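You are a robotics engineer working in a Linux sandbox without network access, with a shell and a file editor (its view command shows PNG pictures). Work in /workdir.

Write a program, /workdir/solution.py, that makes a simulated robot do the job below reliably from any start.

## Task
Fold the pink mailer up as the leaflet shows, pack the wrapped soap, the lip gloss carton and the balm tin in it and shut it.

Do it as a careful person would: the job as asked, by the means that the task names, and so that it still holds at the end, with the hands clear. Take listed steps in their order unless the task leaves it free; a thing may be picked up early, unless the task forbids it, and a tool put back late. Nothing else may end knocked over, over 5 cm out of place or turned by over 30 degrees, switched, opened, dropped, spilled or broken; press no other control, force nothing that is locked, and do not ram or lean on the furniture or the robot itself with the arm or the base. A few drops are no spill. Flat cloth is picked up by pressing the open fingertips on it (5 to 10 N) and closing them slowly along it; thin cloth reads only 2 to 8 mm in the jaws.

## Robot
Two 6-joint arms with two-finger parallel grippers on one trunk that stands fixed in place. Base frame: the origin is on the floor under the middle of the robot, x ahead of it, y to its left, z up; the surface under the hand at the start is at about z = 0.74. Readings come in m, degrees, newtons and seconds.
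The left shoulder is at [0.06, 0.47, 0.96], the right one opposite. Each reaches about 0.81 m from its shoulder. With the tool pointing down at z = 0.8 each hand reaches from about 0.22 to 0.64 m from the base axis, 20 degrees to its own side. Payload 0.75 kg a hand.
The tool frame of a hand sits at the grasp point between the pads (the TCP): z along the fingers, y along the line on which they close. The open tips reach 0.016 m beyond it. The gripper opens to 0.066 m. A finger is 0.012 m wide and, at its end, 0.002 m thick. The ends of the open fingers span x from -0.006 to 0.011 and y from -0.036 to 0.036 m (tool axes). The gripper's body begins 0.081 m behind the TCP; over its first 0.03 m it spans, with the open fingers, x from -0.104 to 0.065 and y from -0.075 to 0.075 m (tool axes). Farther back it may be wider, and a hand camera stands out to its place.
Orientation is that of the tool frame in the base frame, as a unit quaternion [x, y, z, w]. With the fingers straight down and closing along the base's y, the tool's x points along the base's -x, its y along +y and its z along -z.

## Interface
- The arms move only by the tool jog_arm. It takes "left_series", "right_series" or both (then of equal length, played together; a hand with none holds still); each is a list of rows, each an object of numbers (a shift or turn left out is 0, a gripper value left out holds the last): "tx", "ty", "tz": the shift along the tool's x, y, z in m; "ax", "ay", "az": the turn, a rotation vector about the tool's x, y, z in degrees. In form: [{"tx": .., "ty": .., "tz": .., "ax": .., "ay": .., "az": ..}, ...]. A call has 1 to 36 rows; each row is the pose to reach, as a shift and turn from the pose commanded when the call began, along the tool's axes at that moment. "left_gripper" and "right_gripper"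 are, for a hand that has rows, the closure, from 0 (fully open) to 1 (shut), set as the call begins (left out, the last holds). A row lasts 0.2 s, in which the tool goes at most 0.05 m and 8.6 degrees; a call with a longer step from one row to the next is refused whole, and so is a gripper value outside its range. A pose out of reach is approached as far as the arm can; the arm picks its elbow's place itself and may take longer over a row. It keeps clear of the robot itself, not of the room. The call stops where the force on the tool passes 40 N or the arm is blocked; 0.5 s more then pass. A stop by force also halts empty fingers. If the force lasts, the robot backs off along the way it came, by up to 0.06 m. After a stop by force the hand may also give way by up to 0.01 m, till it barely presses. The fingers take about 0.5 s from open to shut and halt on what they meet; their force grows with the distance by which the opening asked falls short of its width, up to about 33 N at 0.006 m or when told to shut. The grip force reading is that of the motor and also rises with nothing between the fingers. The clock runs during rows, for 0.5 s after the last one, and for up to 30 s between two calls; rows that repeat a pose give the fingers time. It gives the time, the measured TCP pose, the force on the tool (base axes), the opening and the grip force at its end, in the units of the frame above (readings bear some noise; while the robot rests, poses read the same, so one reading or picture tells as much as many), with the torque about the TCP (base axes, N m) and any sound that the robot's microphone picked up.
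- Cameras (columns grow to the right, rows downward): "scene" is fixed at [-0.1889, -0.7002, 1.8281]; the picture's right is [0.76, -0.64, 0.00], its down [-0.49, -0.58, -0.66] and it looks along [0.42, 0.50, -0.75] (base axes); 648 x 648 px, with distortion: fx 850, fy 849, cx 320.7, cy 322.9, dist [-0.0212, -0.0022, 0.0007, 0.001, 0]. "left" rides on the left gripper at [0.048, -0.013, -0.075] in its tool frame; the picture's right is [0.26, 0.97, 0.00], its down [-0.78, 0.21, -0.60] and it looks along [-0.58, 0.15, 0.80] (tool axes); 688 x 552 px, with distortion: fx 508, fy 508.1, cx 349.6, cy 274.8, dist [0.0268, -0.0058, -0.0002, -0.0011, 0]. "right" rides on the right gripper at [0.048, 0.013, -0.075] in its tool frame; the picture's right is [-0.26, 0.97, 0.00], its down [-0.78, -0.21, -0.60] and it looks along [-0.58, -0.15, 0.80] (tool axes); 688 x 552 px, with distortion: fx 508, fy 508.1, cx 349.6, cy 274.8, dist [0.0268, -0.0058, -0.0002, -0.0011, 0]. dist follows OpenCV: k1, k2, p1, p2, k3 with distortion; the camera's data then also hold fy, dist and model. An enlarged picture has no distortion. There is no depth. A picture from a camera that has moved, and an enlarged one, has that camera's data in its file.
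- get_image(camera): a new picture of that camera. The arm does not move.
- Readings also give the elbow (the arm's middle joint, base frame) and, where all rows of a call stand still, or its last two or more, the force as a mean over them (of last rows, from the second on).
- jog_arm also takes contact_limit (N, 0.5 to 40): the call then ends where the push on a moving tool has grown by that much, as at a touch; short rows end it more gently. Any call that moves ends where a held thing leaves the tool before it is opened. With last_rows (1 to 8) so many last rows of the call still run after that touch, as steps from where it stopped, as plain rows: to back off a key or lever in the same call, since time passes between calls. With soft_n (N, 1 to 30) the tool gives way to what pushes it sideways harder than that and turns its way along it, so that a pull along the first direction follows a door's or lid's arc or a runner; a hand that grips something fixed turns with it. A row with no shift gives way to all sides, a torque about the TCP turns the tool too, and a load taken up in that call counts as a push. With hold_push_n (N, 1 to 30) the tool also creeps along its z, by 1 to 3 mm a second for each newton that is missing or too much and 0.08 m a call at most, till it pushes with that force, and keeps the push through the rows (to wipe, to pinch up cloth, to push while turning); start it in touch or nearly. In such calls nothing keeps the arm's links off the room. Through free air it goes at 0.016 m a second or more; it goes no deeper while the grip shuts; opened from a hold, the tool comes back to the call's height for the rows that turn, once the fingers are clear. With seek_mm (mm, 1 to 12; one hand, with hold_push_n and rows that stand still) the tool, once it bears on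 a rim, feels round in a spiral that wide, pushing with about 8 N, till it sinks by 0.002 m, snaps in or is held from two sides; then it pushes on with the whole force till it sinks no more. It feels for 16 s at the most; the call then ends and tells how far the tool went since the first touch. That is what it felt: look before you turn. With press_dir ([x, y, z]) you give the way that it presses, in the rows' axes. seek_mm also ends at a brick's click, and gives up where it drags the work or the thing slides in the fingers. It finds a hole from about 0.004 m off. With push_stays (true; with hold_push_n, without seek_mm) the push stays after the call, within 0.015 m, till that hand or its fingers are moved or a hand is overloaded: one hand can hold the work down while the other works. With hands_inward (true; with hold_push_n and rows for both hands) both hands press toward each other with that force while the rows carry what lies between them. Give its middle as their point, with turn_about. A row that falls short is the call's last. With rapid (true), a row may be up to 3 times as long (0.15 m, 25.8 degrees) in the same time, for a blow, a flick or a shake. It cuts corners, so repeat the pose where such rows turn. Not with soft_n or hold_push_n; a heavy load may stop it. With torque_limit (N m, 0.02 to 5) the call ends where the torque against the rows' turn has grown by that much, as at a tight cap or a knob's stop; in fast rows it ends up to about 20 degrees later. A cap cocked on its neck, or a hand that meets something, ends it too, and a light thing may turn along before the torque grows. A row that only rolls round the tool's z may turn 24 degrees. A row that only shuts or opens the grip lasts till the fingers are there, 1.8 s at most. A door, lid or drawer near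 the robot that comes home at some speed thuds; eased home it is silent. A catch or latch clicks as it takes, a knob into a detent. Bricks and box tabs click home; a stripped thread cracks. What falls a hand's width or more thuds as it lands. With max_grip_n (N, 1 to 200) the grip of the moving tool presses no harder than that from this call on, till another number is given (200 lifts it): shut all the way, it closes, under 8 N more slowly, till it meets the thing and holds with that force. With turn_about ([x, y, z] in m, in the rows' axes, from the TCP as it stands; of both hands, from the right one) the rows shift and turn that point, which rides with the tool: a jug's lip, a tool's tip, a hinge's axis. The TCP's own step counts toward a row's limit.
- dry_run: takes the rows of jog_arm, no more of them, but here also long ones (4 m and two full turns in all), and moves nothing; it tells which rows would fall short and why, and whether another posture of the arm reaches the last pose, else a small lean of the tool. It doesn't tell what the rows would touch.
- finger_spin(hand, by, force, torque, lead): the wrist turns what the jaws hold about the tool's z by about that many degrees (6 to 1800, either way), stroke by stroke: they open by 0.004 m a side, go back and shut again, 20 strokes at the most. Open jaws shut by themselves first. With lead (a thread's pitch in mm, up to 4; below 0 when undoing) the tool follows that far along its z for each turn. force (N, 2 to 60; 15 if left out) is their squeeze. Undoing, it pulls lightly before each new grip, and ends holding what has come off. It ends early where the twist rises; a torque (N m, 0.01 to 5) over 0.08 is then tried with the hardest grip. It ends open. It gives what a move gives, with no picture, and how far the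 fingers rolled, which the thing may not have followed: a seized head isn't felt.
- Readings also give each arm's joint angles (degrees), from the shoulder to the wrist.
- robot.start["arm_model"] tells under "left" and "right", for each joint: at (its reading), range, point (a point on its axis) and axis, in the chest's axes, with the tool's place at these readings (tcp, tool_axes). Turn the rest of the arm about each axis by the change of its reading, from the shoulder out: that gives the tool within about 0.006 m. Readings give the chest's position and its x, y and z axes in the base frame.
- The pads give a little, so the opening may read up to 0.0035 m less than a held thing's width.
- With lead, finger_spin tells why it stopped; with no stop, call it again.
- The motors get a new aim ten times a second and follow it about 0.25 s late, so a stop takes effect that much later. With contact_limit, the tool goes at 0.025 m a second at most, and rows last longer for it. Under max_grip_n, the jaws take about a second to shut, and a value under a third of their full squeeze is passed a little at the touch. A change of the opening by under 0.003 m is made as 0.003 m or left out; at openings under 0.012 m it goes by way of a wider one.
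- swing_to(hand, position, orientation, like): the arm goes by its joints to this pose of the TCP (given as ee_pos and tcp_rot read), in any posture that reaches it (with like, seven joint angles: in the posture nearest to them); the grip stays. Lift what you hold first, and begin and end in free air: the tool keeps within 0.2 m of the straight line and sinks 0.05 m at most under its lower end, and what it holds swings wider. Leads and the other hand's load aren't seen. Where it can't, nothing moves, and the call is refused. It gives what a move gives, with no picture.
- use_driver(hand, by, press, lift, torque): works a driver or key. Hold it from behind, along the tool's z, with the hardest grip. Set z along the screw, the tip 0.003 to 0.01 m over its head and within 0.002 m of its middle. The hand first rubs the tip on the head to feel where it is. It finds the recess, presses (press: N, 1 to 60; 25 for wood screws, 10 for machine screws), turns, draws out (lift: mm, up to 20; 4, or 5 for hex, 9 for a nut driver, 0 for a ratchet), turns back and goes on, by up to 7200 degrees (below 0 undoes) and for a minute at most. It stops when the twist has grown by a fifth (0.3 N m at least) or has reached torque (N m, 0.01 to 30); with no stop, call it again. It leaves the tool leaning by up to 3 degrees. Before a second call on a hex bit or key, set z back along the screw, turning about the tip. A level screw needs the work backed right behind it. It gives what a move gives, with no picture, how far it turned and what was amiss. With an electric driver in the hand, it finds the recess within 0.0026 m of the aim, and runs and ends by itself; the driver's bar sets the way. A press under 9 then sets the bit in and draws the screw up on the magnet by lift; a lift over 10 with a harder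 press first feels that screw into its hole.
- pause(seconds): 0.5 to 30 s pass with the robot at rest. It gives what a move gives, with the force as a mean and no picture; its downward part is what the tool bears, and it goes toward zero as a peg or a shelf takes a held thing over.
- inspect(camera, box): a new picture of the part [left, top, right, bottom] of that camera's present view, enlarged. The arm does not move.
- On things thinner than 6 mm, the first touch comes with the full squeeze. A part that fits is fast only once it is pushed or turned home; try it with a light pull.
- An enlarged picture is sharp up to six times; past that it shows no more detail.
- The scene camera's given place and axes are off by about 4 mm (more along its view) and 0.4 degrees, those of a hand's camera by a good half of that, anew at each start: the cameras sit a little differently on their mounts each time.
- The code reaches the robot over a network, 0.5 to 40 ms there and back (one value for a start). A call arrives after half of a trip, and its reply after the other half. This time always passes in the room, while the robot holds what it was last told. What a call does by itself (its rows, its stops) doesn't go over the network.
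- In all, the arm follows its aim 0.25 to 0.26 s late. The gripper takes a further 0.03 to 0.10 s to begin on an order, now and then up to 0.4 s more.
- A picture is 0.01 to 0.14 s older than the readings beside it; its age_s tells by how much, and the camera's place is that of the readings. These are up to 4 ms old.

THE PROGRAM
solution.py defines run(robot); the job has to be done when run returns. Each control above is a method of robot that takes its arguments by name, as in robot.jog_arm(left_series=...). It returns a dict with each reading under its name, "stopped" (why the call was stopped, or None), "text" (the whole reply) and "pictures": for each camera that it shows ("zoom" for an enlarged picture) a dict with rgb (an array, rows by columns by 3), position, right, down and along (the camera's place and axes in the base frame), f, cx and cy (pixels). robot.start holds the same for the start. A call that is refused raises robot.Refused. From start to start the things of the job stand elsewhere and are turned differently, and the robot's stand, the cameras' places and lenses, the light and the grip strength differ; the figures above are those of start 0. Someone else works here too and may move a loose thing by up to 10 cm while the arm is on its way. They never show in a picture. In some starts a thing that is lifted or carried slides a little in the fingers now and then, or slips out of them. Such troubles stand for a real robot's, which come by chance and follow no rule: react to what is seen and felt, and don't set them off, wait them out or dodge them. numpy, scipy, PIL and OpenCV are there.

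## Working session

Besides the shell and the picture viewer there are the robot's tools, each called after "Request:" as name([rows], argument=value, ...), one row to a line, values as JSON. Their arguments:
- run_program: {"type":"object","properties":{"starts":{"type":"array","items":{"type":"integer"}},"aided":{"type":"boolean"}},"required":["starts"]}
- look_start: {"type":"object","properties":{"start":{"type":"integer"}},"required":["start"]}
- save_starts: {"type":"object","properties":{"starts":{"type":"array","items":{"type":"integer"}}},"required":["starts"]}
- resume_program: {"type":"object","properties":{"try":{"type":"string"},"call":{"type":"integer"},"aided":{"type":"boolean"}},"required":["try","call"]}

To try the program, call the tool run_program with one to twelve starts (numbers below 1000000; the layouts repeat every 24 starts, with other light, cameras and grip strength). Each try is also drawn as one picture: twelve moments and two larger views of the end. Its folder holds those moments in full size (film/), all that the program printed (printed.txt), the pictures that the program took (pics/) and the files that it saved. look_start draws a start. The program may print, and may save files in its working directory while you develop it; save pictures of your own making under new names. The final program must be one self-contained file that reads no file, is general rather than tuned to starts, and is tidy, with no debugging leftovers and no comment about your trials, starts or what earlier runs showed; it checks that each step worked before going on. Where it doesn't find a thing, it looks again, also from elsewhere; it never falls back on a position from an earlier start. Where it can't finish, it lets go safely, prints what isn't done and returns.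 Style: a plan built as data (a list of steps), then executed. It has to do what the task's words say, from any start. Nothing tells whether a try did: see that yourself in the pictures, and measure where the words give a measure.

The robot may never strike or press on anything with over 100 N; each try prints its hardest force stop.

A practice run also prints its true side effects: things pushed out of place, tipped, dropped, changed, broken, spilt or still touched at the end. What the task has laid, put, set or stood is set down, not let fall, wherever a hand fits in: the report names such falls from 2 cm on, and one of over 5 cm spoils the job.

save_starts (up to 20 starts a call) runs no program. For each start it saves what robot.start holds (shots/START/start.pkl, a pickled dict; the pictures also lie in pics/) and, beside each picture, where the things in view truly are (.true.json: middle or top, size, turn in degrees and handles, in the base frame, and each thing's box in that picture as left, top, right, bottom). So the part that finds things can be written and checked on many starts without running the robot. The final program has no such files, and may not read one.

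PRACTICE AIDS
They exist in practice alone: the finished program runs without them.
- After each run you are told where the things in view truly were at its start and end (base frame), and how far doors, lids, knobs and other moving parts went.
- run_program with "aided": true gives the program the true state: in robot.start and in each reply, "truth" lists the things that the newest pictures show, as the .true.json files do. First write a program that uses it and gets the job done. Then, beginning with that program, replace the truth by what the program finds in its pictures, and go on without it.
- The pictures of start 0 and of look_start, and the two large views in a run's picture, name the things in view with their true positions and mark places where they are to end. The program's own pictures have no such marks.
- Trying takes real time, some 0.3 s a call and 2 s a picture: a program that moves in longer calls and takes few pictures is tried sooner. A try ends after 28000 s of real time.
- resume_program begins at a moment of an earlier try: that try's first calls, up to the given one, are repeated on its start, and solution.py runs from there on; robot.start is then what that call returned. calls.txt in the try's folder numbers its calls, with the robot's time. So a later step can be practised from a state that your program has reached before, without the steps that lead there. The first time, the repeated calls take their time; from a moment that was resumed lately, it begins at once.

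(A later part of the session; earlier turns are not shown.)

```bash
cd /workdir; cat dev/harness.py dev/mk.sh dev/lib.py dev/coll.py dev/dry.py; cat /tmp/t.py
```

```text
# ------------------------------------------------ development harness
import pickle, json, os, copy
np.set_printoptions(suppress=True, linewidth=200, precision=1)
class Spy:
    def __init__(s, robot, n=0):
        s._r=robot; s.n=n; s.start=robot.start; s.Refused=robot.Refused; s.T={}; s.told={}; s.log=[]; s._take(robot.start)
    def _take(s,r):
        s.now={t['name']:t for t in r.get('truth',[])}; s.T.update(s.now)
    def __getattr__(s,k):
        f=getattr(s._r,k)
        def g(**kw):
            s.n+=1
            r=f(**kw); s._take(r)
            if r.get('stopped'): P('STOP',s.n,r['stopped'][:90])
            odd=[l[:260] for l in r.get('text','').split('\n') if not l.startswith(('time_s','left_','right_','chest','left joints','right joints','taken','truth','stopped','stops so far'))]
            if odd and k!='inspect': P('NOTE',s.n,odd)
            return r
        return g
LOG=open('log.txt','w')
def P(*a,out=True):
    if out: print(*a)
    print(*a,file=LOG,flush=True)
def short(n): return ''.join(w[0] if w not in('wing','top','tuck') else w[:2] for w in n.replace('pink mailer ','').split())
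def true_angles(spy): return {short(n):v['now'] for n,v in spy.now.items() if 'now' in v}
def show(spy,tag='',out=True):
    m=spy.now.get('pink mailer')
    P(f'#{spy.n}',tag,(m['centre'],m['yaw'],m['tilt']) if m else None,' '.join(f"{n}={v:.0f}" for n,v in sorted(true_angles(spy).items()) if abs(v)>0.9),out=out)
def true_box(spy):
    t=spy.now; m=t['pink mailer']
    loc={'right outer wall':(0.094,0),'left outer wall':(-0.094,0),'front wall':(0,-0.0595),'back wall':(0,0.0595)}
    A=[(0,0)];Bp=[m['centre'][:2]]
    for k,v in loc.items():
        if 'pink mailer '+k in t: A.append(v);Bp.append(t['pink mailer '+k]['pivot'][:2])
    A=np.array(A);Bp=np.array(Bp);a=A-A.mean(0);b=Bp-Bp.mean(0)
    yaw=np.degrees(np.arctan2((a[:,0]*b[:,1]-a[:,1]*b[:,0]).sum(),(a*b).sum())) if len(A)>3 else m['yaw']
    return flat(*(Bp.mean(0)-turn(EZ,yaw)[:2,:2]@A.mean(0)),yaw,0.74)
def save(name,spy,obj):
    rig=obj if isinstance(obj,Rig) else obj.rig
    r=rig.robot; rig.robot=None; rep=rig.reply; rig.reply={k:v for k,v in rep.items() if k!='pictures'}
    def plain(o):
        if isinstance(o,(Rig,Arm)) or type(o).__name__ in('Job','Mailer'): return ('OBJ',type(o).__name__,{k:plain(v) for k,v in o.__dict__.items()})
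        if isinstance(o,dict): return {k:plain(v) for k,v in o.items()}
        return o
    pickle.dump((spy.n,plain(obj)),open(f'ck_{name}.pkl','wb')); rig.robot=r; rig.reply=rep
    P('CK',name,spy.n)
def load(path,robot=None):
    n,o=pickle.load(open('/workdir/runs/'+path,'rb'))
    def build(o):
        if isinstance(o,tuple) and len(o)==3 and isinstance(o[0],str) and o[0]=='OBJ':
            x=object.__new__(globals()[o[1]]); x.__dict__.update({k:build(v) for k,v in o[2].items()}); return x
        if isinstance(o,dict): return {k:build(v) for k,v in o.items()}
        return o
    o=build(o)
    if robot is None: return o
    spy=Spy(robot,n); (o if isinstance(o,Rig) else o.rig).robot=spy
    return spy,o
def miss(rig,h):
    a=rig.arms[h]; return (a.tool()[:3,3]-a.tool(a.aim)[:3,3])*1000
def put(R,p,point):
    return pose(R,np.asarray(p,float)-R@point)
def relook(rig,h,B,spans=(50,35,20,10,5,3)):
    a=rig.arms[h]; pic=rig.picture(h); cam=a.tool()@a.camera
    seen,match=fit_blank(pic,inv(cam)@B,slack=(0.003,0.01),spans=spans)
    N=cam@seen; e=inv(B)@N; P('relook',len(match[0]),e[:3,3]*1000,np.degrees(rotvec(e)))
    return N
def low_finger(R,d):
    return 1 if (R[:,1]@np.asarray(d,float))>0 else -1
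def lowest(R,finger,opening):
    pts=np.array([(x,s*(opening/2+y),TIP_Z) for x in(-0.0016,0.008) for y in(0,0.0025) for s in((finger,) if finger else(-1,1))])
    z=pts@R[2]; return pts[z<z.min()+0.0004].mean(0)
def hp(B,u,v,z,heading,tilt,roll=0,point=None,opening=0):
    R=facing(heading,tilt,roll)
    if point is None: point=lowest(R,0,opening)
    return B@put(R,np.array([u,v,z])*MM,point)
def bearing(rig,h,B,u,v):
    p=apply(B,(u*MM,v*MM,0))-rig.arms[h].shoulder; return np.degrees(np.arctan2(p[1],p[0]))-yaw_of(B)
def where(rig,h,B,point=None):
    a=rig.arms[h]; T=inv(B)@a.tool()
    return apply(T,lowest(T[:3,:3],0,a.opening) if point is None else point)*1000
def pinch_lift(spy,rig,B,edge,out,name,press,force,gap=4,pre=-2.2,angles=(30,),h='left',speed=0.03,verbose=True):
    L=rig.arms[h]; d=np.array([np.cos(np.radians(out)),np.sin(np.radians(out)),0]); edge=np.array([*edge,0])*MM; gap*=MM
    def Hr(roll,a,z,op):
        R=facing(out,a,roll); return B@put(R,edge+d*(gap-0.066)+(0,0,z),tip(low_finger(R,-d),op))
    roll=max((90,-90),key=lambda r:min(L.margin(Hr(r,0,0,.066)),L.margin(Hr(r,angles[-1],0,.066)))-0.01*abs(L.solve(Hr(r,0,0,.066))[5]))
    H=lambda *a:Hr(roll,*a)
    def tips():
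        T=inv(B)@L.tool(); s=low_finger(T[:3,:3],-d)
        return [np.array([(p-edge)@d,p[2]])*1000 for p in (apply(T,tip(s,L.opening)),apply(T,tip(-s,L.opening)))]
    def st(a):
        if verbose: P(a,*tips(),rig.reply[h+'_ft_force'][2],L.opening,rig.reply[h+'_grasp_force'],true_angles(spy).get(name))
    rig.glide({h:H(pre,0.04,0.066)},jaws={h:0.066}); B=relook(rig,h,B); rig.line({h:H(pre,0.008,0.066)},free=True); rig.settle(h); B=relook(rig,h,B,(10,5,3))
    z=0.003-press*MM
    rig.line({h:H(pre,z,0.066)},speed=0.012); st('down')
    op=0.066-gap-0.001
    rig.line({h:H(pre,z,op)},speed=0.012,jaws={h:0},wait=2,max_grip_n=force); st('pinch')
    for a in angles:
        rig.line({h:H(a,z,op)},speed=speed); st(a)
        if rig.reply[h+'_grasp_force']<0.8: break
    rig.line({h:H(a,z,0.066)},jaws={h:0.066},wait=1,max_grip_n=200)
    rig.line({h:H(a,0.06,0.066)}); show(spy,'up')
    return B
def fingers(rig,h,B):
    a=rig.arms[h]; T=inv(B)@a.tool(); return [apply(T,tip(s,a.opening))*1000 for s in(-1,1)]
def best_roll(rig,h,make,rolls=(90,-90)):
    a=rig.arms[h]
    def sc(r):
        Ts=make(r); Ts=[Ts] if isinstance(Ts,np.ndarray) else Ts
        m=min(a.margin(T) for T in Ts); return min(m,25)-(0.01*abs(a.solve(Ts[0])[5]) if m>-90 else 0)
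    return max(rolls,key=sc)
def pinch2(spy,rig,B,edge,out,name,press=12,force=5,gap=4,pre=-2.0,angles=(10,20,30),h='left',speed=0.03,verbose=True,look=True):
    L=rig.arms[h]; d=np.array([np.cos(np.radians(out)),np.sin(np.radians(out)),0]); edge=np.array([*edge,0])*MM; gap*=MM
    def Hr(roll,a,z,op):
        R=facing(out,a,roll); return B@put(R,edge+d*(gap-0.066)+(0,0,z),tip(low_finger(R,-d),op))
    roll=best_roll(rig,h,lambda r:[Hr(r,0,0,.066),Hr(r,angles[-1],0,.066)])
    H=lambda *a:Hr(roll,*a)
    def tips():
        T=inv(B)@L.tool(); s=low_finger(T[:3,:3],-d)
        return [np.array([(p-edge)@d,p[2]])*1000 for p in (apply(T,tip(s,L.opening)),apply(T,tip(-s,L.opening)))]
    def st(a):
        if verbose: P(a,*tips(),rig.reply[h+'_ft_force'][2],L.opening,rig.reply[h+'_grasp_force'],true_angles(spy).get(name),spy.now['pink mailer']['centre'][:2])
    rig.glide({h:H(pre,0.04,0.066)},jaws={h:0.066})
    if look: B=relook(rig,h,B)
    rig.line({h:H(pre,0.008,0.066)},free=True); rig.settle(h)
    if look: B=relook(rig,h,B,(10,5,3))
    rig.line({h:H(pre,0.001,0.066)},speed=0.012); z=tips()[0][1]*MM; rig.press({h:press}); st('down')
    op=0.066-gap-0.001
    rig.line({h:H(pre,z,op)},speed=0.012,jaws={h:0},wait=2,max_grip_n=force); st('pinch')
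    for a in angles:
        rig.line({h:H(a,z,op)},speed=speed); st(a)
        if rig.reply[h+'_grasp_force']<0.8: break
    L.push=np.zeros(3)
    rig.line({h:H(a,z+0.002,0.066)},jaws={h:0.066},wait=1,max_grip_n=200)
    rig.line({h:H(a,0.06,0.066)}); show(spy,'up')
    return B
def sp(B,u,v,z,heading,tilt,roll,opening=0.066):
    """lowest point of the lower finger at u,v,z"""
    R=facing(heading,tilt,roll); f=1 if R[2,1]<0 else -1
    return B@put(R,np.array([u,v,z])*MM,tip(f,opening)+(0,f*0.0025*(tilt>5),0))
def spw(rig,h,B):
    a=rig.arms[h]; T=inv(B)@a.tool(); f=1 if T[2,1]<0 else -1
    return apply(T,tip(f,a.opening)+(0,f*0.0025,0))*1000
def F(rig,h,B): return B[:3,:3].T@np.array(rig.reply[h+'_ft_force'])
def boxnow(spy,rig): return rig.C@true_box(spy)
def hold(rig,h,B,u,v,heading,tilt,roll,force,z=3):
    H=lambda z:hp(B,u,v,z,heading,tilt,roll)
    rig.glide({h:H(z+50)},jaws={h:0}); rig.line({h:H(z+6)},free=True); rig.line({h:H(z-4)},speed=0.02); rig.press({h:force})
def unhold(rig,h,up=0.06):
    a=rig.arms[h]; a.push=np.zeros(3); rig.line({h:shift(z=up)@a.tool(a.aim)})
def on_panel(B,name,angles,u,v,z=1.5):
    return B@panel_poses(angles)[name]@shift(u*MM,v*MM,z*MM)
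def wallgrip(B,u,r,theta,roll,lean=0,dz=0):
    """tips r mm from the front hinge on the wall at angle theta; lean tilts the hand within the wall's plane (toward +u when positive)"""
    R=facing(90,90,roll)            # fingers along +v, jaws vertical
    R=turn(EZ,lean)@R
    return shift(z=dz*MM)@B@panel_poses({'front wall':theta})['front wall']@put(R,np.array([u,-59.5-r,1.5])*MM,tip(0))
def edgegrip(B,name,angles,along,r,roll,lean=0,dz=0):
    """tips r mm from the panel's crease, fingers pointing at the crease"""
    _,point,out,_=PANELS[name]
    R=turn(EZ,lean)@facing(np.degrees(np.arctan2(-out[1],-out[0])),90,roll)
    return shift(z=dz*MM)@B@panel_poses(angles)[name]@put(R,point+out*r*MM+abs(out[[1,0,2]])*along*MM,tip(0))
def natural(rig,h,p,tilt,rolls=(0,),dh=0):
    """world tool axes heading along the arm's bearing"""
    a=rig.arms[h]; b=np.degrees(np.arctan2(*(np.asarray(p)-a.shoulder)[1::-1]))
    return facing(b+dh,tilt,rolls[0])
def drag(spy,rig,B,goal,spots={'left':(-118,90),'right':(125,0)},N=13):
    n=int(max(abs(wrap(yaw_of(goal)-yaw_of(B)))/20,np.linalg.norm(goal[:2,3]-B[:2,3])/0.08))+1
    Bs=[blend(B,goal,k/(n*4)) for k in range(n*4+1)]
    pts={h:[apply(b,np.array([*spots[h],3])*MM) for b in Bs] for h in HANDS}
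    def H(h,p,dz=0):
        R=natural(rig,h,p,tilt[h]); return put(R,p+(0,0,dz*MM),lowest(R,0,0))
    tilt={}
    for h in HANDS:
        for t in (0,10,20,30,38,45,50):
            tilt[h]=t
            if min(rig.arms[h].margin(H(h,p,dz)) for p in pts[h] for dz in(0,50))>15: break
    P('tilt',tilt)
    rig.glide({h:H(h,pts[h][0],50) for h in HANDS},jaws={h:0 for h in HANDS}); rig.line({h:H(h,pts[h][0],7) for h in HANDS},free=True)
    rig.line({h:H(h,pts[h][0],-4) for h in HANDS},speed=0.02)
    dz={h:where(rig,h,B)[2]-3 for h in HANDS}; rig.press({h:N for h in HANDS}); P('dz',dz)
    for k in range(n):
        for h in HANDS:
            d=pts[h][4*k+4]-pts[h][4*k]; rig.arms[h].push=-EZ*N+0.35*N*d/(np.linalg.norm(d)+0.004)
        rig.line({h:[H(h,p,dz[h]) for p in pts[h][4*k+1:4*k+5]] for h in HANDS},speed=0.04); show(spy,f"drag {miss(rig,'left')} {miss(rig,'right')} {F(rig,'left',B)} {F(rig,'right',B)}")
    for h in HANDS: rig.arms[h].push=np.zeros(3)
    rig.line({h:shift(z=0.07)@rig.arms[h].tool() for h in HANDS})
def touching(B,panel,angles,spot,R,finger=0,opening=0.0,off=0):
    """tool pose with a fingertip on the outer face of a panel, and the way that it pushes"""
    T=panel_poses(angles)[panel]; n=T[:3,2]; p=apply(T,np.array([*spot,-off])*MM)
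    c=tip_corners(finger,opening); mid=c.mean(0); lead=((c-mid)@R.T@n).max()
    return B@put(R,p-n*lead,mid),B[:3,:3]@n
def lerp(x,table):
    t=np.array(table,float); return [np.interp(x,t[:,0],t[:,k]) for k in range(1,t.shape[1])]
def status(spy,rig,B,tag,h='left'):
    o='right' if h=='left' else 'left'
    show(spy,f"{tag} m{B[:3,:3].T@miss(rig,h)} op{rig.arms[h].opening*1000:.0f} F{F(rig,h,B).round()} o{B[:3,:3].T@miss(rig,o)}")
LONG={short(n):n for n in PANELS}
def _note(job,tag):
    spy=job.rig.robot
    if spy is None: return
    s=' '.join(f"{h[0]}:m{(job.box[:3,:3].T@miss(job.rig,h)).round()} op{job.rig.arms[h].opening*1000:.0f}" for h in HANDS)
    m=spy.now.get('pink mailer'); e=''
    if m: d=inv(job.box)@job.rig.C@flat(*m['centre'][:2],m['yaw'],TABLE); e=f"box({d[0,3]*1000:.0f},{d[1,3]*1000:.0f},{yaw_of(d):.0f},z{m['centre'][2]*1000-741:.0f},t{m['tilt']})"
    old=getattr(spy,'told',{}); now=true_angles(spy); spy.told={**old,**now}
    P(f'#{spy.n}',tag,s.replace('. ',' ').replace('.]',']'),e,' '.join(f"{n}={v:.0f}" for n,v in sorted(now.items()) if abs(v-old.get(n,0))>0.9))
Job.note=_note
def true_look(job):
    spy=job.rig.robot; spy.get_image(camera='scene')
    if spy.now.get('pink mailer',{}).get('tilt',9)<3: job.box=boxnow(spy,job.rig)
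    for n,v in true_angles(spy).items(): job.angles[LONG[n]]=v
def run_steps(spy,job,first,last=99,look=true_look):
    for k,(f,*args) in list(enumerate(PLAN))[first:last]:
        f(job,*args); job.note(f'{k} {f.__name__} done')
        if look: look(job)
        save(str(k+1),spy,job)
#!/bin/bash
# usage: dev/mk.sh < experiment  -> solution.py
cd /workdir; cat src/[1-8]*.py dev/harness.py - > solution.py; python3 -m py_compile solution.py
import glob,os,sys
_src=''.join(open(f).read() for f in sorted(glob.glob('/workdir/src/[1-8]*.py')))
exec(compile(_src,'src','exec'))
import pickle,json
np.set_printoptions(suppress=True, linewidth=200, precision=1)
def load_pic(path):
    path=path.replace('.png','').replace('.json','')
    d=json.load(open(path+'.json')); d['rgb']=cv2.imread(path+'.png')[:,:,::-1].copy(); return d
def truth(n):
    out={}
    for f in glob.glob(f'/workdir/shots/{n}/pics/*.true.json'):
        for t in json.load(open(f))['things']: out[t['name']]=t
    return out
_h=open('/workdir/dev/harness.py').read().replace("LOG=open('log.txt','w')","LOG=open(os.devnull,'w')")
exec(compile(_h,'harness','exec'))
exec(compile(open('/workdir/dev/coll.py').read(),'coll','exec'))
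ARMS={h:Arm(h) for h in HANDS}
from scipy.optimize import nnls
from scipy.spatial import ConvexHull
def boxpts(x,y,z): return np.array([(a,b,c) for a in x for b in y for c in z],float)*MM
def hand_parts(opening):
    h=opening/2/MM; P={}
    for s in(-1,1):
        P[f'f{s}']=np.vstack([boxpts((-1.6,8.05),(s*h,s*(h+2.5)),(15.9,)),boxpts((-25,24),(s*(h+5.8),s*(h+27.5)),(-45,))])
        P[f'c{s}']=boxpts((-27,27),(s*(h+3),s*(h+28)),(-45,-75))
    P['rail']=boxpts((-20,22),(-77,77),(-70,-92))
    P['motor']=boxpts((-30,30),(-35,35),(-92,-200))
    P['cam']=boxpts((20,65),(-30,30),(-68,-105))
    P['stalk']=np.vstack([boxpts((-30,),(-20,20),(-100,-140)),boxpts((-70,),(-20,20),(-110,-140))])
    P['block']=np.vstack([boxpts((-62,),(-22,22),(-100,-135)),boxpts((-105,),(-22,22),(-83,-120))])
    return P
def dist(A,B):
    ca,cb=A.mean(0),B.mean(0)
    D=(A[:,None]-B[None]).reshape(-1,3)*1000
    w=3000; M=np.vstack([D.T,np.full(len(D),w)])
    x,_=nnls(M,np.array([0,0,0,w],float),maxiter=500)
    return np.linalg.norm(D.T@x/x.sum())
def hand_at(T,opening): return {k:apply(T,v) for k,v in hand_parts(opening).items()}
def panels_at(B,angles):
    out={}
    for n,T in panel_poses(angles).items():
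        o=PANELS[n][3]; o=o[ConvexHull(o).vertices]
        out[n]=apply(B@T,np.vstack([np.insert(o,2,0,1),np.insert(o,2,CARD,1)]))
    return out
def gaps(A,B,limit=30):
    out=[]
    for a,p in A.items():
        for b,q in B.items():
            if max((p.min(0)-q.max(0)).max(),(q.min(0)-p.max(0)).max())*1000>limit: continue
            d=dist(p,q)
            if d<limit: out.append((round(d,1),a,b))
    return sorted(out)
def draw(groups,eye,target,size=420,scale=1100,img=None):
    z=unit(np.array(target)-eye); x=unit(np.cross(z,EZ if abs(z[2])<0.999 else EY)); y=np.cross(z,x); R=np.array([x,y,z])
    im=np.full((size,size,3),235,np.uint8); zb=np.full((size,size),1e9,np.float32); gx,gy=np.meshgrid(np.arange(size),np.arange(size))
    for parts,col in groups:
        for p in parts.values():
            c=(p-target)@R.T; H=ConvexHull(c,qhull_options='QJ')
            for s,e in zip(H.simplices,H.equations):
                if e[2]>-1e-3: continue
                m=np.zeros((size,size),np.uint8); cv2.fillConvexPoly(m,np.round((c[s,:2]*scale+size/2)*16).astype(np.int32),1,shift=4); m=m>0
                d=-(e[3]+e[0]*(gx[m]-size/2)/scale+e[1]*(gy[m]-size/2)/scale)/e[2]; d=np.clip(d,c[s,2].min(),c[s,2].max())
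                k=d<zb[m]; ii=(gy[m][k],gx[m][k]); zb[ii]=d[k]; im[ii]=np.array(col)*(0.45+0.55*abs(e[:3]@unit((0.3,0.5,0.8))))
    return im
def views(groups,target,eyes=((0,0,1),(0,-1,0.001),(-0.6,-0.8,0.7)),**k):
    return np.hstack([draw(groups,np.array(target)+e,np.array(target),**k) for e in eyes])
PINK,BLUE,GREEN=(255,150,170),(90,130,255),(90,200,110)
import functools,itertools
@functools.lru_cache(None)
def hand_cloud(opening,step=0.006):
    pts=[];names=[]
    for n,p in hand_parts(opening).items():
        H=ConvexHull(p,qhull_options='QJ'); q=[]
        for s in H.simplices:
            a,b,c=p[s]; k=int(max(np.linalg.norm(a-b),np.linalg.norm(a-c),np.linalg.norm(b-c))/step)+1
            q+=[a+(b-a)*i/k+(c-a)*j/k for i in range(k+1) for j in range(k+1-i)]
        q=np.array(q); _,i=np.unique(np.round(q/(step*(0.6 if n[0]=='f' else 1.2))),axis=0,return_index=True); q=np.vstack([q[i],p])
        pts.append(q); names+=[n]*len(q)
    return np.vstack(pts),np.array(names)
_PL={n:ConvexHull(PANELS[n][3]).equations for n in PANELS}
def panel_gaps(pts,B,angles):
    out={}
    for n,T in panel_poses(angles).items():
        q=apply(inv(B@T),pts); e=_PL[n]
        d=np.maximum((q[:,:2]@e[:,:2].T+e[:,2]).max(1),0); out[n]=np.hypot(d,np.maximum(abs(q[:,2]-0.0015)-0.0015,0))
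    return out
def clear(T,opening,B,angles,tipfree=0.02,touch=(),finger=0):
    """least gap (mm) of the hand to panels, table and stand; points within tipfree of the tip are ignored for the touched panels"""
    c,names=hand_cloud(round(opening,4)); w=apply(T,c); near=(c[:,2]>TIP_Z-tipfree)&(c[:,1]*finger>=0); best=(99,'')
    for n,d in panel_gaps(w,B,angles).items():
        if n in touch or touch=='all': d=np.where(near,1,d)
        i=d.argmin(); best=min(best,(d[i]*1000,names[i]+'/'+short(n)))
    d=np.where(c[:,2]>TIP_Z-0.02,1,w[:,2]-TABLE); i=d.argmin(); best=min(best,(d[i]*1000,names[i]+'/table'))
    d=np.maximum(w[:,0]-0.18,w[:,2]-0.83); i=d.argmin(); best=min(best,(d[i]*1000,names[i]+'/stand'))
    return round(best[0],1),best[1]
def hands_gap(Ta,oa,Tb,ob):
    from scipy.spatial import cKDTree
    return round(cKDTree(apply(Ta,hand_cloud(round(oa,4))[0])).query(apply(Tb,hand_cloud(round(ob,4))[0]))[0].min()*1000)
exec(open('/workdir/dev/lib.py').read())
class DryRig(Rig):
    def __init__(s):
        s.robot=None; s.arms={h:Arm(h) for h in HANDS}; s.rows=0; s.quiet=False
        for a in s.arms.values(): a.aim=a.joints=a.solve(parked(a.name)); a.command=a.tool()
    def play(s,tracks,jaws=None,pushes=None,wait=0,free=False,**o):
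        job=s.job; import traceback
        fr=[f for f in traceback.extract_stack() if f.filename=='src' and f.name not in('line','glide','jaws','push_through','move','<listcomp>')]
        for h,v in (jaws or {}).items(): s.arms[h].opening=max(v,0.003) if v<0.003 else v
        n=max([len(r) for r in tracks.values()]+[1]); s.rows+=n+wait+3
        for h,rows in tracks.items():
            a=s.arms[h]; other=s.arms[OTHER[h]]; worst={}; m=(99,); hg=999
            for i,q in list(enumerate(rows))[::-1][::2]:
                T=a.tool(q); c,names=hand_cloud(round(a.opening,3)); w=apply(T,c); far=c[:,2]<TIP_Z-0.045
                for pn,d in panel_gaps(w,job.box,job.angles).items():
                    d=np.where(far|free,d,1); k=d.argmin()
                    if d[k]<0.006: worst[names[k]+'/'+short(pn)]=min(worst.get(names[k]+'/'+short(pn),(9,)),(d[k],i))
                for nm,d in (('table',np.where(far,w[:,2]-TABLE,1)),('stand',np.maximum(w[:,0]-0.18,w[:,2]-0.83)),('leaflet',np.maximum(0.62+(w[:,2]-TABLE)*0.2-w[:,0],w[:,2]-1.05)),('board',np.maximum(w[:,1]+0.017,w[:,2]-0.765))):
                    k=d.argmin()
                    if d[k]<0.008: worst[names[k]+'/'+nm]=min(worst.get(names[k]+'/'+nm,(9,)),(d[k],i))
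                mm=np.r_[q-JOINT_LOW,JOINT_HIGH-q,q[4]-8]; m=min(m,(mm.min(),int(mm.argmin())%6+1 if mm.argmin()<12 else 'S',i))
                hg=min(hg,hands_gap(T,a.opening,other.tool(tracks[other.name][min(i,len(tracks[other.name])-1)] if other.name in tracks else other.aim),other.opening))
            jump=abs(np.diff(np.vstack([a.aim]+list(rows)),axis=0)).max()
            if worst or m[0]<12 or hg<25 or jump>14:
                print(f"  {'>'.join(f.name for f in fr[-2:])}:{fr[-1].lineno-BASE} {h[0]} n{len(rows)} {'free' if free else ''}",f'margin {m[0]:.0f}(j{m[1]}@{m[2]})' if m[0]<12 else '',f'hands {hg}' if hg<25 else '',f'jump {jump:.0f}' if jump>14 else '',' '.join(f'{k}={v[0]*1000:.0f}@{v[1]}' for k,v in worst.items()))
            a.aim=a.joints=rows[-1]
        return True
    def press(s,f): return True
    def settle(s,*a,**k): pass
BASE=_src[:_src.index('# ---------------------------------------------------------------- the steps')].count('\n')
Job.wait=lambda s,t:None
def dry(box,angles,first,last=99,at={}):
    rig=DryRig(); job=Job(rig); rig.job=job; job.box=box; job.angles.update({LONG[k]:v for k,v in angles.items()})
    for h,T in at.items(): rig.arms[h].aim=rig.arms[h].joints=rig.arms[h].solve(box@T)
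    for k,(f,*args) in list(enumerate(PLAN))[first:last]:
        print(k,f.__name__,*[a for a in args if isinstance(a,str)]); f(job,*args)
    print('seconds',rig.rows*0.2); return job
exec(open('/workdir/dev/dry.py').read()); save=lambda *a:0; dry(EAR_STATION['left'],dict(bw=76,fw=80,llwi=19,lfe=90,lbe=90,rfe=90,rbe=90),6,7)
```

```bash
cd /workdir; cat src/30_camera.py src/40_blank.py src/45_mailer.py src/50_survey.py; sed -n '/^def run/,$p' runs/033_start9/solution.py
```

```text
# ---------------------------------------------------------------- cameras

def camera_pose(picture):
    R = np.column_stack([picture["right"], picture["down"], picture["along"]])
    return pose(Rotation.from_matrix(R).as_matrix(), picture["position"])


def pixels(picture, points):
    """Where points, given in the camera's axes, lie in the picture."""
    depth = np.maximum(points[..., 2], 1e-3)
    x, y = points[..., 0] / depth, points[..., 1] / depth
    if picture.get("dist") is not None:
        k1, k2, p1, p2, _ = picture["dist"]
        r2 = np.minimum(x * x + y * y, 2)
        gain = 1 + k1 * r2 + k2 * r2 * r2
        x, y = (x * gain + 2 * p1 * x * y + p2 * (r2 + 2 * x * x),
                y * gain + p1 * (r2 + 2 * y * y) + 2 * p2 * x * y)
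    return np.stack([picture["cx"] + picture["f"] * x, picture["cy"] + picture.get("fy", picture["f"]) * y], -1)


def sample(image, at):
    at = np.clip(at, -1e4, 1e4).astype(np.float32)
    return cv2.remap(image, at[..., 0], at[..., 1], cv2.INTER_LINEAR, borderMode=cv2.BORDER_REPLICATE)


def in_view(picture, at, border=3):
    height, width = picture["rgb"].shape[:2]
    return (at[..., 0] > border) & (at[..., 0] < width - 1 - border) & \
        (at[..., 1] > border) & (at[..., 1] < height - 1 - border)


def edge_normals(picture, T, points, along, inside):
    """Picture places of edge points and the normals there that lead away from the inside points."""
    at = pixels(picture, apply(T, points))
    tangent = pixels(picture, apply(T, points + 1e-4 * along)) - at
    normal = tangent[:, ::-1] * (1, -1) / (np.linalg.norm(tangent, axis=1, keepdims=True) + 1e-12)
    return at, normal * np.sign(((at - pixels(picture, apply(T, inside))) * normal).sum(1, keepdims=True))


def finger_outline():
    """Points, directions and inner points of the open fingers' ends as the hand's camera sees them."""
    points, along = [], []
    for side in (-1, 1):
        for share, back in zip(np.linspace(0.15, 0.85, 8), np.linspace(2, 16, 8)):
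            points += [(8.05 - 9.67 * share, side * 33, 15.9),
                       (-1.62 - 0.352 * back, side * (33 + 0.095 * back), 15.9 - back),
                       (8.05 + 0.209 * back, side * (35.9 + 0.408 * back), 15.9 - back)]
            along += [(1, 0, 0), (-0.352, side * 0.095, -1), (0.209, side * 0.408, -1)]
    points = np.array(points) * MM
    return points, np.array(along, float), np.sign(points) * (0, 0.034, 0) + (0.002, 0, 0.006)


def fit_mount(pictures, camera):
    """The camera's pose in the tool frame, from where the open fingers show in its pictures."""
    points, along, inside = finger_outline()
    greys = [cv2.GaussianBlur(p["rgb"].astype(np.float32).mean(2), (0, 0), 0.8) for p in pictures]
    x = np.zeros(6)
    for span in (40, 25, 12, 6, 3):
        at, normal = edge_normals(pictures[0], inv(camera @ twist(x)), points, along, inside)
        steps = np.arange(-span, span + 0.01, 0.25)
        rise = 0
        for grey in greys:
            profile = sample(grey, at[:, None] + steps[:, None] * normal[:, None])
            rise += ndimage.gaussian_filter1d(profile, 3, order=1) / (ndimage.minimum_filter1d(profile, 25) + 40)
        seen = at + steps[rise.argmax(1), None] * normal

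        def misses(x):
            across = ((pixels(pictures[0], apply(inv(camera @ twist(x)), points)) - seen) * normal).sum(1)
            return np.r_[soften(across / max(span / 6, 0.5)), x[:3] / 0.0025, x[3:] / 0.004]
        x = least_squares(misses, x, x_scale=0.003).x
    return camera @ twist(x)


def pink_map(picture):
    """A picture that is positive on the pink card, and the brightness as a share of the card's."""
    if "pink" not in picture:
        smooth = cv2.GaussianBlur(picture["rgb"].astype(np.float32), (0, 0), 0.8) + 8
        red, green, blue = np.moveaxis(smooth, 2, 0)
        hue, light = np.log(blue / green) + 0.9 * np.log(red / green), smooth.max(2)
        lit = light > 0.35 * np.percentile(light, 80)
        wood = min(np.percentile(hue[lit], 15), -0.12)
        rosy = lit & (hue > max(wood + 0.3, 0.05))
        card = np.median(hue[rosy]) if rosy.sum() > 500 else 0.27
        light /= np.median(light[rosy]) if rosy.sum() > 500 else 200
        picture["hue"] = ((hue - wood) / (card - wood)).astype(np.float32)
        picture["light"] = light
        picture["pink"] = np.minimum(picture["hue"] - 0.6, light - 0.55).astype(np.float32)
    return picture["pink"], picture["light"]


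# ---------------------------------------------------------------- the flat blank
# The mailer's frame lies on the table under the middle of its floor: x (u) runs to the
# right along the front wall, y (v) toward the lid.

CARD = 3 * MM
HALF_OUTLINE = np.array([
    (0, -111), (6, -113), (9.5, -117), (11, -122), (90.6, -122), (90.6, -120.4), (120, -118.4), (145, -104.8),
    (145, -66.4), (141.4, -62.4), (141.4, -60.5), (156.4, -60.5), (156.4, -56.4), (224.4, -53.2), (224.4, -42),
    (227.5, -40), (227.5, -22), (224.4, -20), (224.4, 20), (227.5, 22), (227.5, 40), (224.4, 42), (224.4, 53.2),
    (156.4, 56.4), (156.4, 60.5), (141.4, 60.5), (141.4, 62.4), (145, 66.4), (145, 104.4), (120, 118.2),
    (90.6, 120.2), (90.6, 122.6), (82, 122.6), (82, 125), (91, 126.6), (100, 131), (108.4, 137), (116.4, 144.6),
    (124.4, 154.4), (130.4, 162.6), (136, 173), (136, 211.6), (82, 230), (82, 237.2), (77.4, 237.2), (77.4, 273),
    (75.4, 281.6), (70.4, 288.8), (63.6, 293), (57, 294), (0, 294)]) * MM
OUTLINE = np.vstack([HALF_OUTLINE[:-1], (HALF_OUTLINE * (-1, 1))[:0:-1]])
SLOTS = [(np.array([(-2.3, -12.3), (-2.3, 12.3), (2.3, 12.3), (2.3, -12.3)]) + (u, v)) * MM
         for u in (-86.9, 86.9) for v in (-31, 31)]


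def along_polygon(polygon, step, shortest=4 * MM):
    """Points spread over a polygon's sides, and the sides' directions."""
    points, along = [], []
    for a, b in zip(polygon, np.roll(polygon, -1, 0)):
        length = np.linalg.norm(b - a)
        if length >= shortest:
            count = max(1, int(length / step))
            points += [a + (b - a) * (k + 0.5) / count for k in range(count)]
            along += [(b - a) / length] * count
    return np.array(points), np.array(along)


def blank_edges():
    parts = [along_polygon(OUTLINE, 4 * MM)] + [along_polygon(slot, 8 * MM) for slot in SLOTS]
    points, along = (np.vstack(rows) for rows in zip(*parts))
    points, along = np.insert(points, 2, CARD, 1), np.insert(along, 2, 0, 1)
    return points, along, points + np.cross(EZ, along) * MM


def match_blank(picture, T, span):
    """Find the blank's edges near where they would be with the blank at T in the camera's axes."""
    pink, light = pink_map(picture)
    points, along, inside = blank_edges()
    at, normal = edge_normals(picture, T, points, along, inside)
    steps = np.arange(-span, span + 0.01, 0.5 if span < 12 else 1)
    profile = sample(pink, at[:, None] + steps[:, None] * normal[:, None])
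    leaves = (profile[:, :-1] > 0) & (profile[:, 1:] <= 0)
    where = steps[:-1] + (steps[1] - steps[0]) * profile[:, :-1] / np.where(leaves, -np.diff(profile), 1)
    if span > 8:
        leaves &= sample(light, at[:, None] + (where + 14)[..., None] * normal[:, None]) > 0.3
    nearest = np.arange(len(at)), np.where(leaves, abs(where), 1e9).argmin(1)
    found = leaves[nearest] & in_view(picture, at) & (apply(T, points)[:, 2] > 0.03)
    return points[found], (at + where[nearest][:, None] * normal)[found], normal[found]


def blank_misses(picture, T, match):
    points, seen, normal = match
    return ((pixels(picture, apply(T, points)) - seen) * normal).sum(1)


def fit_blank(picture, guess, slack=(0.02, 0.1), spans=(70, 50, 35, 20, 10, 5, 3)):
    """The blank's pose in the camera's axes, and the edges that agree with it."""
    x = np.zeros(6)
    for span in spans:
        match = match_blank(picture, twist(x) @ guess, span)
        x = least_squares(lambda x: np.r_[soften(blank_misses(picture, twist(x) @ guess, match) / max(span / 6, 0.6)),
                                          x[:3] / slack[0], x[3:] / slack[1]],
                          x, max_nfev=15, x_scale=[0.01] * 3 + [0.05] * 3).x
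    T = twist(x) @ guess
    good = abs(blank_misses(picture, T, match)) < 1.2
    return T, tuple(part[good] for part in match)


def table_view(picture, image, step=0.004, z=TABLE):
    """An image of a fixed camera, seen from straight above: rows along x, columns along y."""
    x, y = np.meshgrid(np.arange(0, 0.9, step), np.arange(-0.65, 0.7, step), indexing="ij")
    at = pixels(picture, apply(inv(camera_pose(picture)), np.stack([x, y, np.full_like(x, z)], -1)))
    return sample(image, at), in_view(picture, at, 0), (0, -0.65)


def find_blank(picture):
    """The flat blank's pose on the table in the scene picture, and the share of it that shows."""
    step = 0.004
    pink, light = pink_map(picture)
    score = np.where(pink > 0, 1.0, np.where((picture["hue"] < 0.35) & (light > 0.4), -1.0, 0)).astype(np.float32)
    view, shown, corner = table_view(picture, score, step)
    view = cv2.copyMakeBorder(view * shown, 85, 85, 85, 85, cv2.BORDER_CONSTANT)
    best = (-1e9,)
    for yaw in range(-180, 180, 3):
        shape = np.zeros((171, 171), np.float32)
        corners = (OUTLINE @ turn(EZ, yaw)[:2, :2].T / step + 85)[:, ::-1]
        cv2.fillPoly(shape, [np.round(corners * 16).astype(np.int32)], 1, shift=4)
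        fit = cv2.matchTemplate(view, 2 * shape - cv2.dilate(shape, np.ones((9, 9))), cv2.TM_CCORR) / shape.sum()
        row, column = np.unravel_index(fit.argmax(), fit.shape)
        best = max(best, (fit.max(), corner[0] + row * step, corner[1] + column * step, yaw))
    x, seeing = np.array(best[1:]), inv(camera_pose(picture))
    for span in (10, 6, 4, 3):
        match = match_blank(picture, seeing @ flat(*x, TABLE), span)
        if len(match[0]) < 30:
            return flat(*x, TABLE), 0.0
        x = least_squares(lambda x: soften(blank_misses(picture, seeing @ flat(*x, TABLE), match)),
                          x, x_scale=(0.01, 0.01, 3)).x
    return flat(*x, TABLE), (abs(blank_misses(picture, seeing @ flat(*x, TABLE), match)) < 1.5).sum() / len(blank_edges()[0])


def calibrate(arms, views, guess):
    """Joint offsets of both arms and the blank's pose, from hand pictures of the flat blank.

    A view is an arm, its joint readings, and the blank's pose in that camera with its edges."""
    start = np.r_[guess[:2, 3], yaw_of(guess), TABLE]

    def misses(x, floor):
        out = [(x[:4] - start) / (0.012, 0.012, 1.5, 0.002), (x[4:].reshape(2, 6) / (2, 1.5, 1.5, 4, 4, 4)).ravel()]
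        for arm, readings, seen, match in views:
            offset = x[4:10] if arm.name == "left" else x[10:]
            error = inv(seen) @ inv(arm.tool(readings + offset) @ arm.camera) @ flat(*x[:4])
            points = match[0]
            middle = points.mean(0)
            out.append(soften(np.r_[(apply(error, middle) - middle) / 0.0012, rotvec(error) / 0.004] / floor) * floor)
        return np.concatenate(out)
    x = np.r_[start, arms["left"].offset, arms["right"].offset]
    for floor in (20, 4, 2):
        x = least_squares(misses, x, args=(floor,), x_scale=np.r_[0.01, 0.01, 1, 0.01, np.ones(12)]).x
    spread = np.sqrt(np.mean(misses(x, 2)[16:] ** 2))
    return flat(*x[:4]), {"left": x[4:10], "right": x[10:]}, spread


# ---------------------------------------------------------------- the mailer's panels

def both_halves(half):
    return half + [(-u, v) for u, v in half[::-1] if u]


def panel_table():
    """For each panel: its parent, a point of its crease, the way out from it, and its outline (mm, laid flat)."""
    table = {
        "floor": (None, (0, 0), (0, 0), both_halves([(94, -59.5), (94, 59.5)])),
        "front wall": ("floor", (0, -59.5), (0, -1),
                       both_halves([(0, -111), (6, -113), (9.5, -117), (11, -122), (90.6, -122), (90.6, -59.5)])),
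        "back wall": ("floor", (0, 59.5), (0, 1), both_halves([(90.6, 59.5), (90.6, 122.5), (82, 122.5)])),
        "lid": ("back wall", (0, 122.5), (0, 1), both_halves([(82, 122.5), (82, 230), (82, 237), (77.4, 237)])),
        "tuck flap": ("lid", (0, 237), (0, 1), both_halves(
            [(77.4, 237), (77.4, 273), (75.4, 281.6), (70.4, 288.8), (63.6, 293), (57, 294)]))}
    ear = [(90.6, 62.4), (141.4, 62.4), (145, 66.4), (145, 104.6), (120, 118.3), (90.6, 120.3)]
    for side, sense in (("left", -1), ("right", 1)):
        for name, parent, crease, outline in (
                ("front ear", "front wall", 90.6, [(u, -v) for u, v in ear[::-1]]),
                ("back ear", "back wall", 90.6, ear),
                ("outer wall", "floor", 94, [(94, -60.5), (157, -60.5), (157, -56.4), (157, 56.4), (157, 60.5), (94, 60.5)]),
                ("wall top", side + " outer wall", 157, [(157, -56.4), (164, -56.1), (164, 56.1), (157, 56.4)]),
                ("inner wall", side + " wall top", 164, [
                    (164, -56.1), (224.4, -53.2), (224.4, -42), (227.5, -40), (227.5, -22), (224.4, -20), (224.4, 20),
                    (227.5, 22), (227.5, 40), (224.4, 42), (224.4, 53.2), (164, 56.1)]),
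                ("lid wing", "lid", 82, [(82, 125), (91, 126.6), (100, 131), (108.4, 137), (116.4, 144.6), (124.4, 154.4),
                                         (130.4, 162.6), (136, 173), (136, 211.6), (82, 230)])):
            table[f"{side} {name}"] = (parent, (sense * crease, 0), (sense, 0), [(sense * u, v) for u, v in outline[::sense]])
    return {name: (parent, np.array([*point, 1.5]) * MM, np.array([*out, 0.0]), np.array(outline) * MM)
            for name, (parent, point, out, outline) in table.items()}


PANELS = panel_table()


def panel_poses(angles):
    """For each panel, the pose that takes it from the flat blank to its folded place."""
    poses = {}
    for name, (parent, point, out, _) in PANELS.items():
        if parent is None:
            poses[name] = np.eye(4)
        else:
            R = turn(np.cross(out, EZ), angles.get(name, 0.0))
            poses[name] = poses[parent] @ pose(R, point - R @ point)
    return poses
# ---------------------------------------------------------------- getting to know the place

def parked(name):
    return pose(facing(0, 0), (0.32, 0.47 if name == "left" else -0.42, 1.0))


def survey_poses(arm, blank):
    """Poses of varied wrist angles from which a hand's camera sees the flat blank."""
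    poses = []
    for swing, tilt, roll, u, v in ((-35, 35, -80, 0.08, 0.04), (-30, 20, -30, 0.02, -0.02), (0, 5, 10, 0.08, 0.1),
                                    (25, 40, 20, 0.04, 0.06), (35, 30, 80, 0.1, 0.02), (0, 35, 110, 0.06, 0.05)):
        target = apply(blank, (arm.sense * u, v, 0))
        bearing = np.degrees(np.arctan2(*(target - arm.shoulder)[1::-1]))
        options = []
        for more_tilt in (0, 10, 20, 30):
            for share in (1, 0.7, 0.4):
                R = facing(bearing + arm.sense * swing * share, tilt + more_tilt, arm.sense * roll * share)
                sight = R @ arm.camera[:3, 2]
                for distance in (0.22, 0.28, 0.36, 0.45):
                    T = pose(R, target - distance * sight - R @ arm.camera[:3, 3])
                    body = apply(T, [(0, 0, 0.016), (0, 0.08, -0.08), (0, -0.08, -0.08), (-0.11, 0, -0.1), (0.07, 0, -0.08)])
                    if arm.margin(T) > 8 and body[:, 2].min() > TABLE + 0.07 and body[:, 0].max() < 0.58 and \
                            (body[body[:, 0] < 0.23, 2] > 0.9).all():
                        options.append((more_tilt / 10 + 4 * (1 - share) + distance * 10, T))
        if options:
            poses.append(min(options, key=lambda option: option[0])[1])
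    return poses


def survey(rig):
    """Find the flat blank and calibrate both arms and their cameras on it."""
    rig.anchor()
    rig.glide({name: parked(name) for name in HANDS})
    scene = rig.picture("scene")
    blank, share = find_blank(scene)
    if share < 0.2:
        raise Trouble("the flat mailer was not found")
    views = []
    for name, arm in rig.arms.items():
        pictures, error = [], np.eye(4)
        for T in survey_poses(arm, blank):
            rig.glide({name: T})
            picture = rig.picture(name)
            seen, match = fit_blank(picture, inv(arm.tool() @ arm.camera) @ blank)
            pictures.append(picture)
            if len(match[0]) > 60:
                views.append((arm, arm.joints - arm.offset, seen, match))
        arm.camera = fit_mount(pictures, arm.camera)
        rig.glide({name: parked(name)})
    blank, offsets, spread = calibrate(rig.arms, views, blank)
    for name, arm in rig.arms.items():
        change = offsets[name] - arm.offset
        arm.offset, arm.aim, arm.joints = offsets[name], arm.aim + change, arm.joints + change
    return blank, scene, views, spread


def run(robot):
    spy,rig=load('027_start9/ck_wing.pkl',robot); B=boxnow(spy,rig); h='left'; L=rig.arms[h]
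    st=lambda t:status(spy,rig,B,t)
    hold(rig,'right',B,25,-10,bearing(rig,'right',B,25,-10),47,0,22)
    W='left lid wing'; roll=-90
    S=lambda u,z,op=0.03:sp(B,u,194,z,0,52,roll,op)
    rig.glide({h:S(-150,60)},jaws={h:0.03}); rig.line({h:S(-150,3)},free=True); rig.line({h:S(-114,4)})
    def G(t):
        w,lean=lerp(t,[(0,38,0),(15,34,-25),(35,25,-55),(60,15,-72),(120,10,-72)]); return edgegrip(B,W,{W:w,'back wall':t},194,30,roll,lean)
    N=lambda t:3*B[:3,:3]@panel_poses({'back wall':t})['lid'][:3,2]
    rig.line({h:G(0)},jaws={h:0},wait=2)
    ts=np.linspace(0,105,17)[1:]; rig.line({h:[G(t) for t in ts]},forces={h:[N(t) for t in ts]},speed=0.08); st(105)
    G2=lambda t,w,lean:edgegrip(B,W,{W:w,'back wall':t},194,30,roll,lean)
    rig.line({h:[G(90),G(75),G(62),G2(55,18,-55),G2(50,20,-40),G2(48,20,-32)]},forces={h:[0*EZ]*6},speed=0.1); st(50)
    R=rig.arms['right']; R.push=np.zeros(3); rig.line({'right':[shift(z=0.03)@R.tool(R.aim),shift(0.0,-0.2,0.15)@R.tool(R.aim)]},speed=0.15)
    rig.line({h:[G2(t,20,-32) for t in (40,30,20,12)]},speed=0.08); st('rocked')
    rig.jaws({h:0.03}); rig.line({h:G2(12,20,-32)@shift(z=-0.06)}); rig.picture('scene'); st('out'); save('rocked',spy,rig)
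    a=true_angles(spy)['bw']; W='front wall'; roll=90
    E=lambda rock,th,r=30:edgegrip(rocked(B,rock),W,{W:th},25,r,roll,5)
    rig.glide({h:[shift(z=0.2)@L.tool(),shift(z=0.05)@E(a,0,110),E(a,0,90)]},jaws={h:0.066}); rig.line({h:E(a,0)}); st('on'); rig.jaws({h:0}); st('grip')
    rig.line({h:[E(a*(1-s),60*s) for s in np.linspace(0,1,7)[1:]]},forces={h:[-3*EZ]*6},speed=0.08); st(60)
    for a,b in ((60,100),(100,130),(130,143)):
        rig.line({h:[E(0,t) for t in np.linspace(a,b,5)[1:]]},speed=0.06); st(b)
    save('f143',spy,rig)
    rig.line({h:[E(0,t) for t in (130,115,100,92)]},forces={h:[0*EZ]*4},speed=0.06); st(92); rig.jaws({h:0.05}); st('open'); rig.line({h:E(0,92,100)}); st('off'); save('fdone',spy,rig)
```

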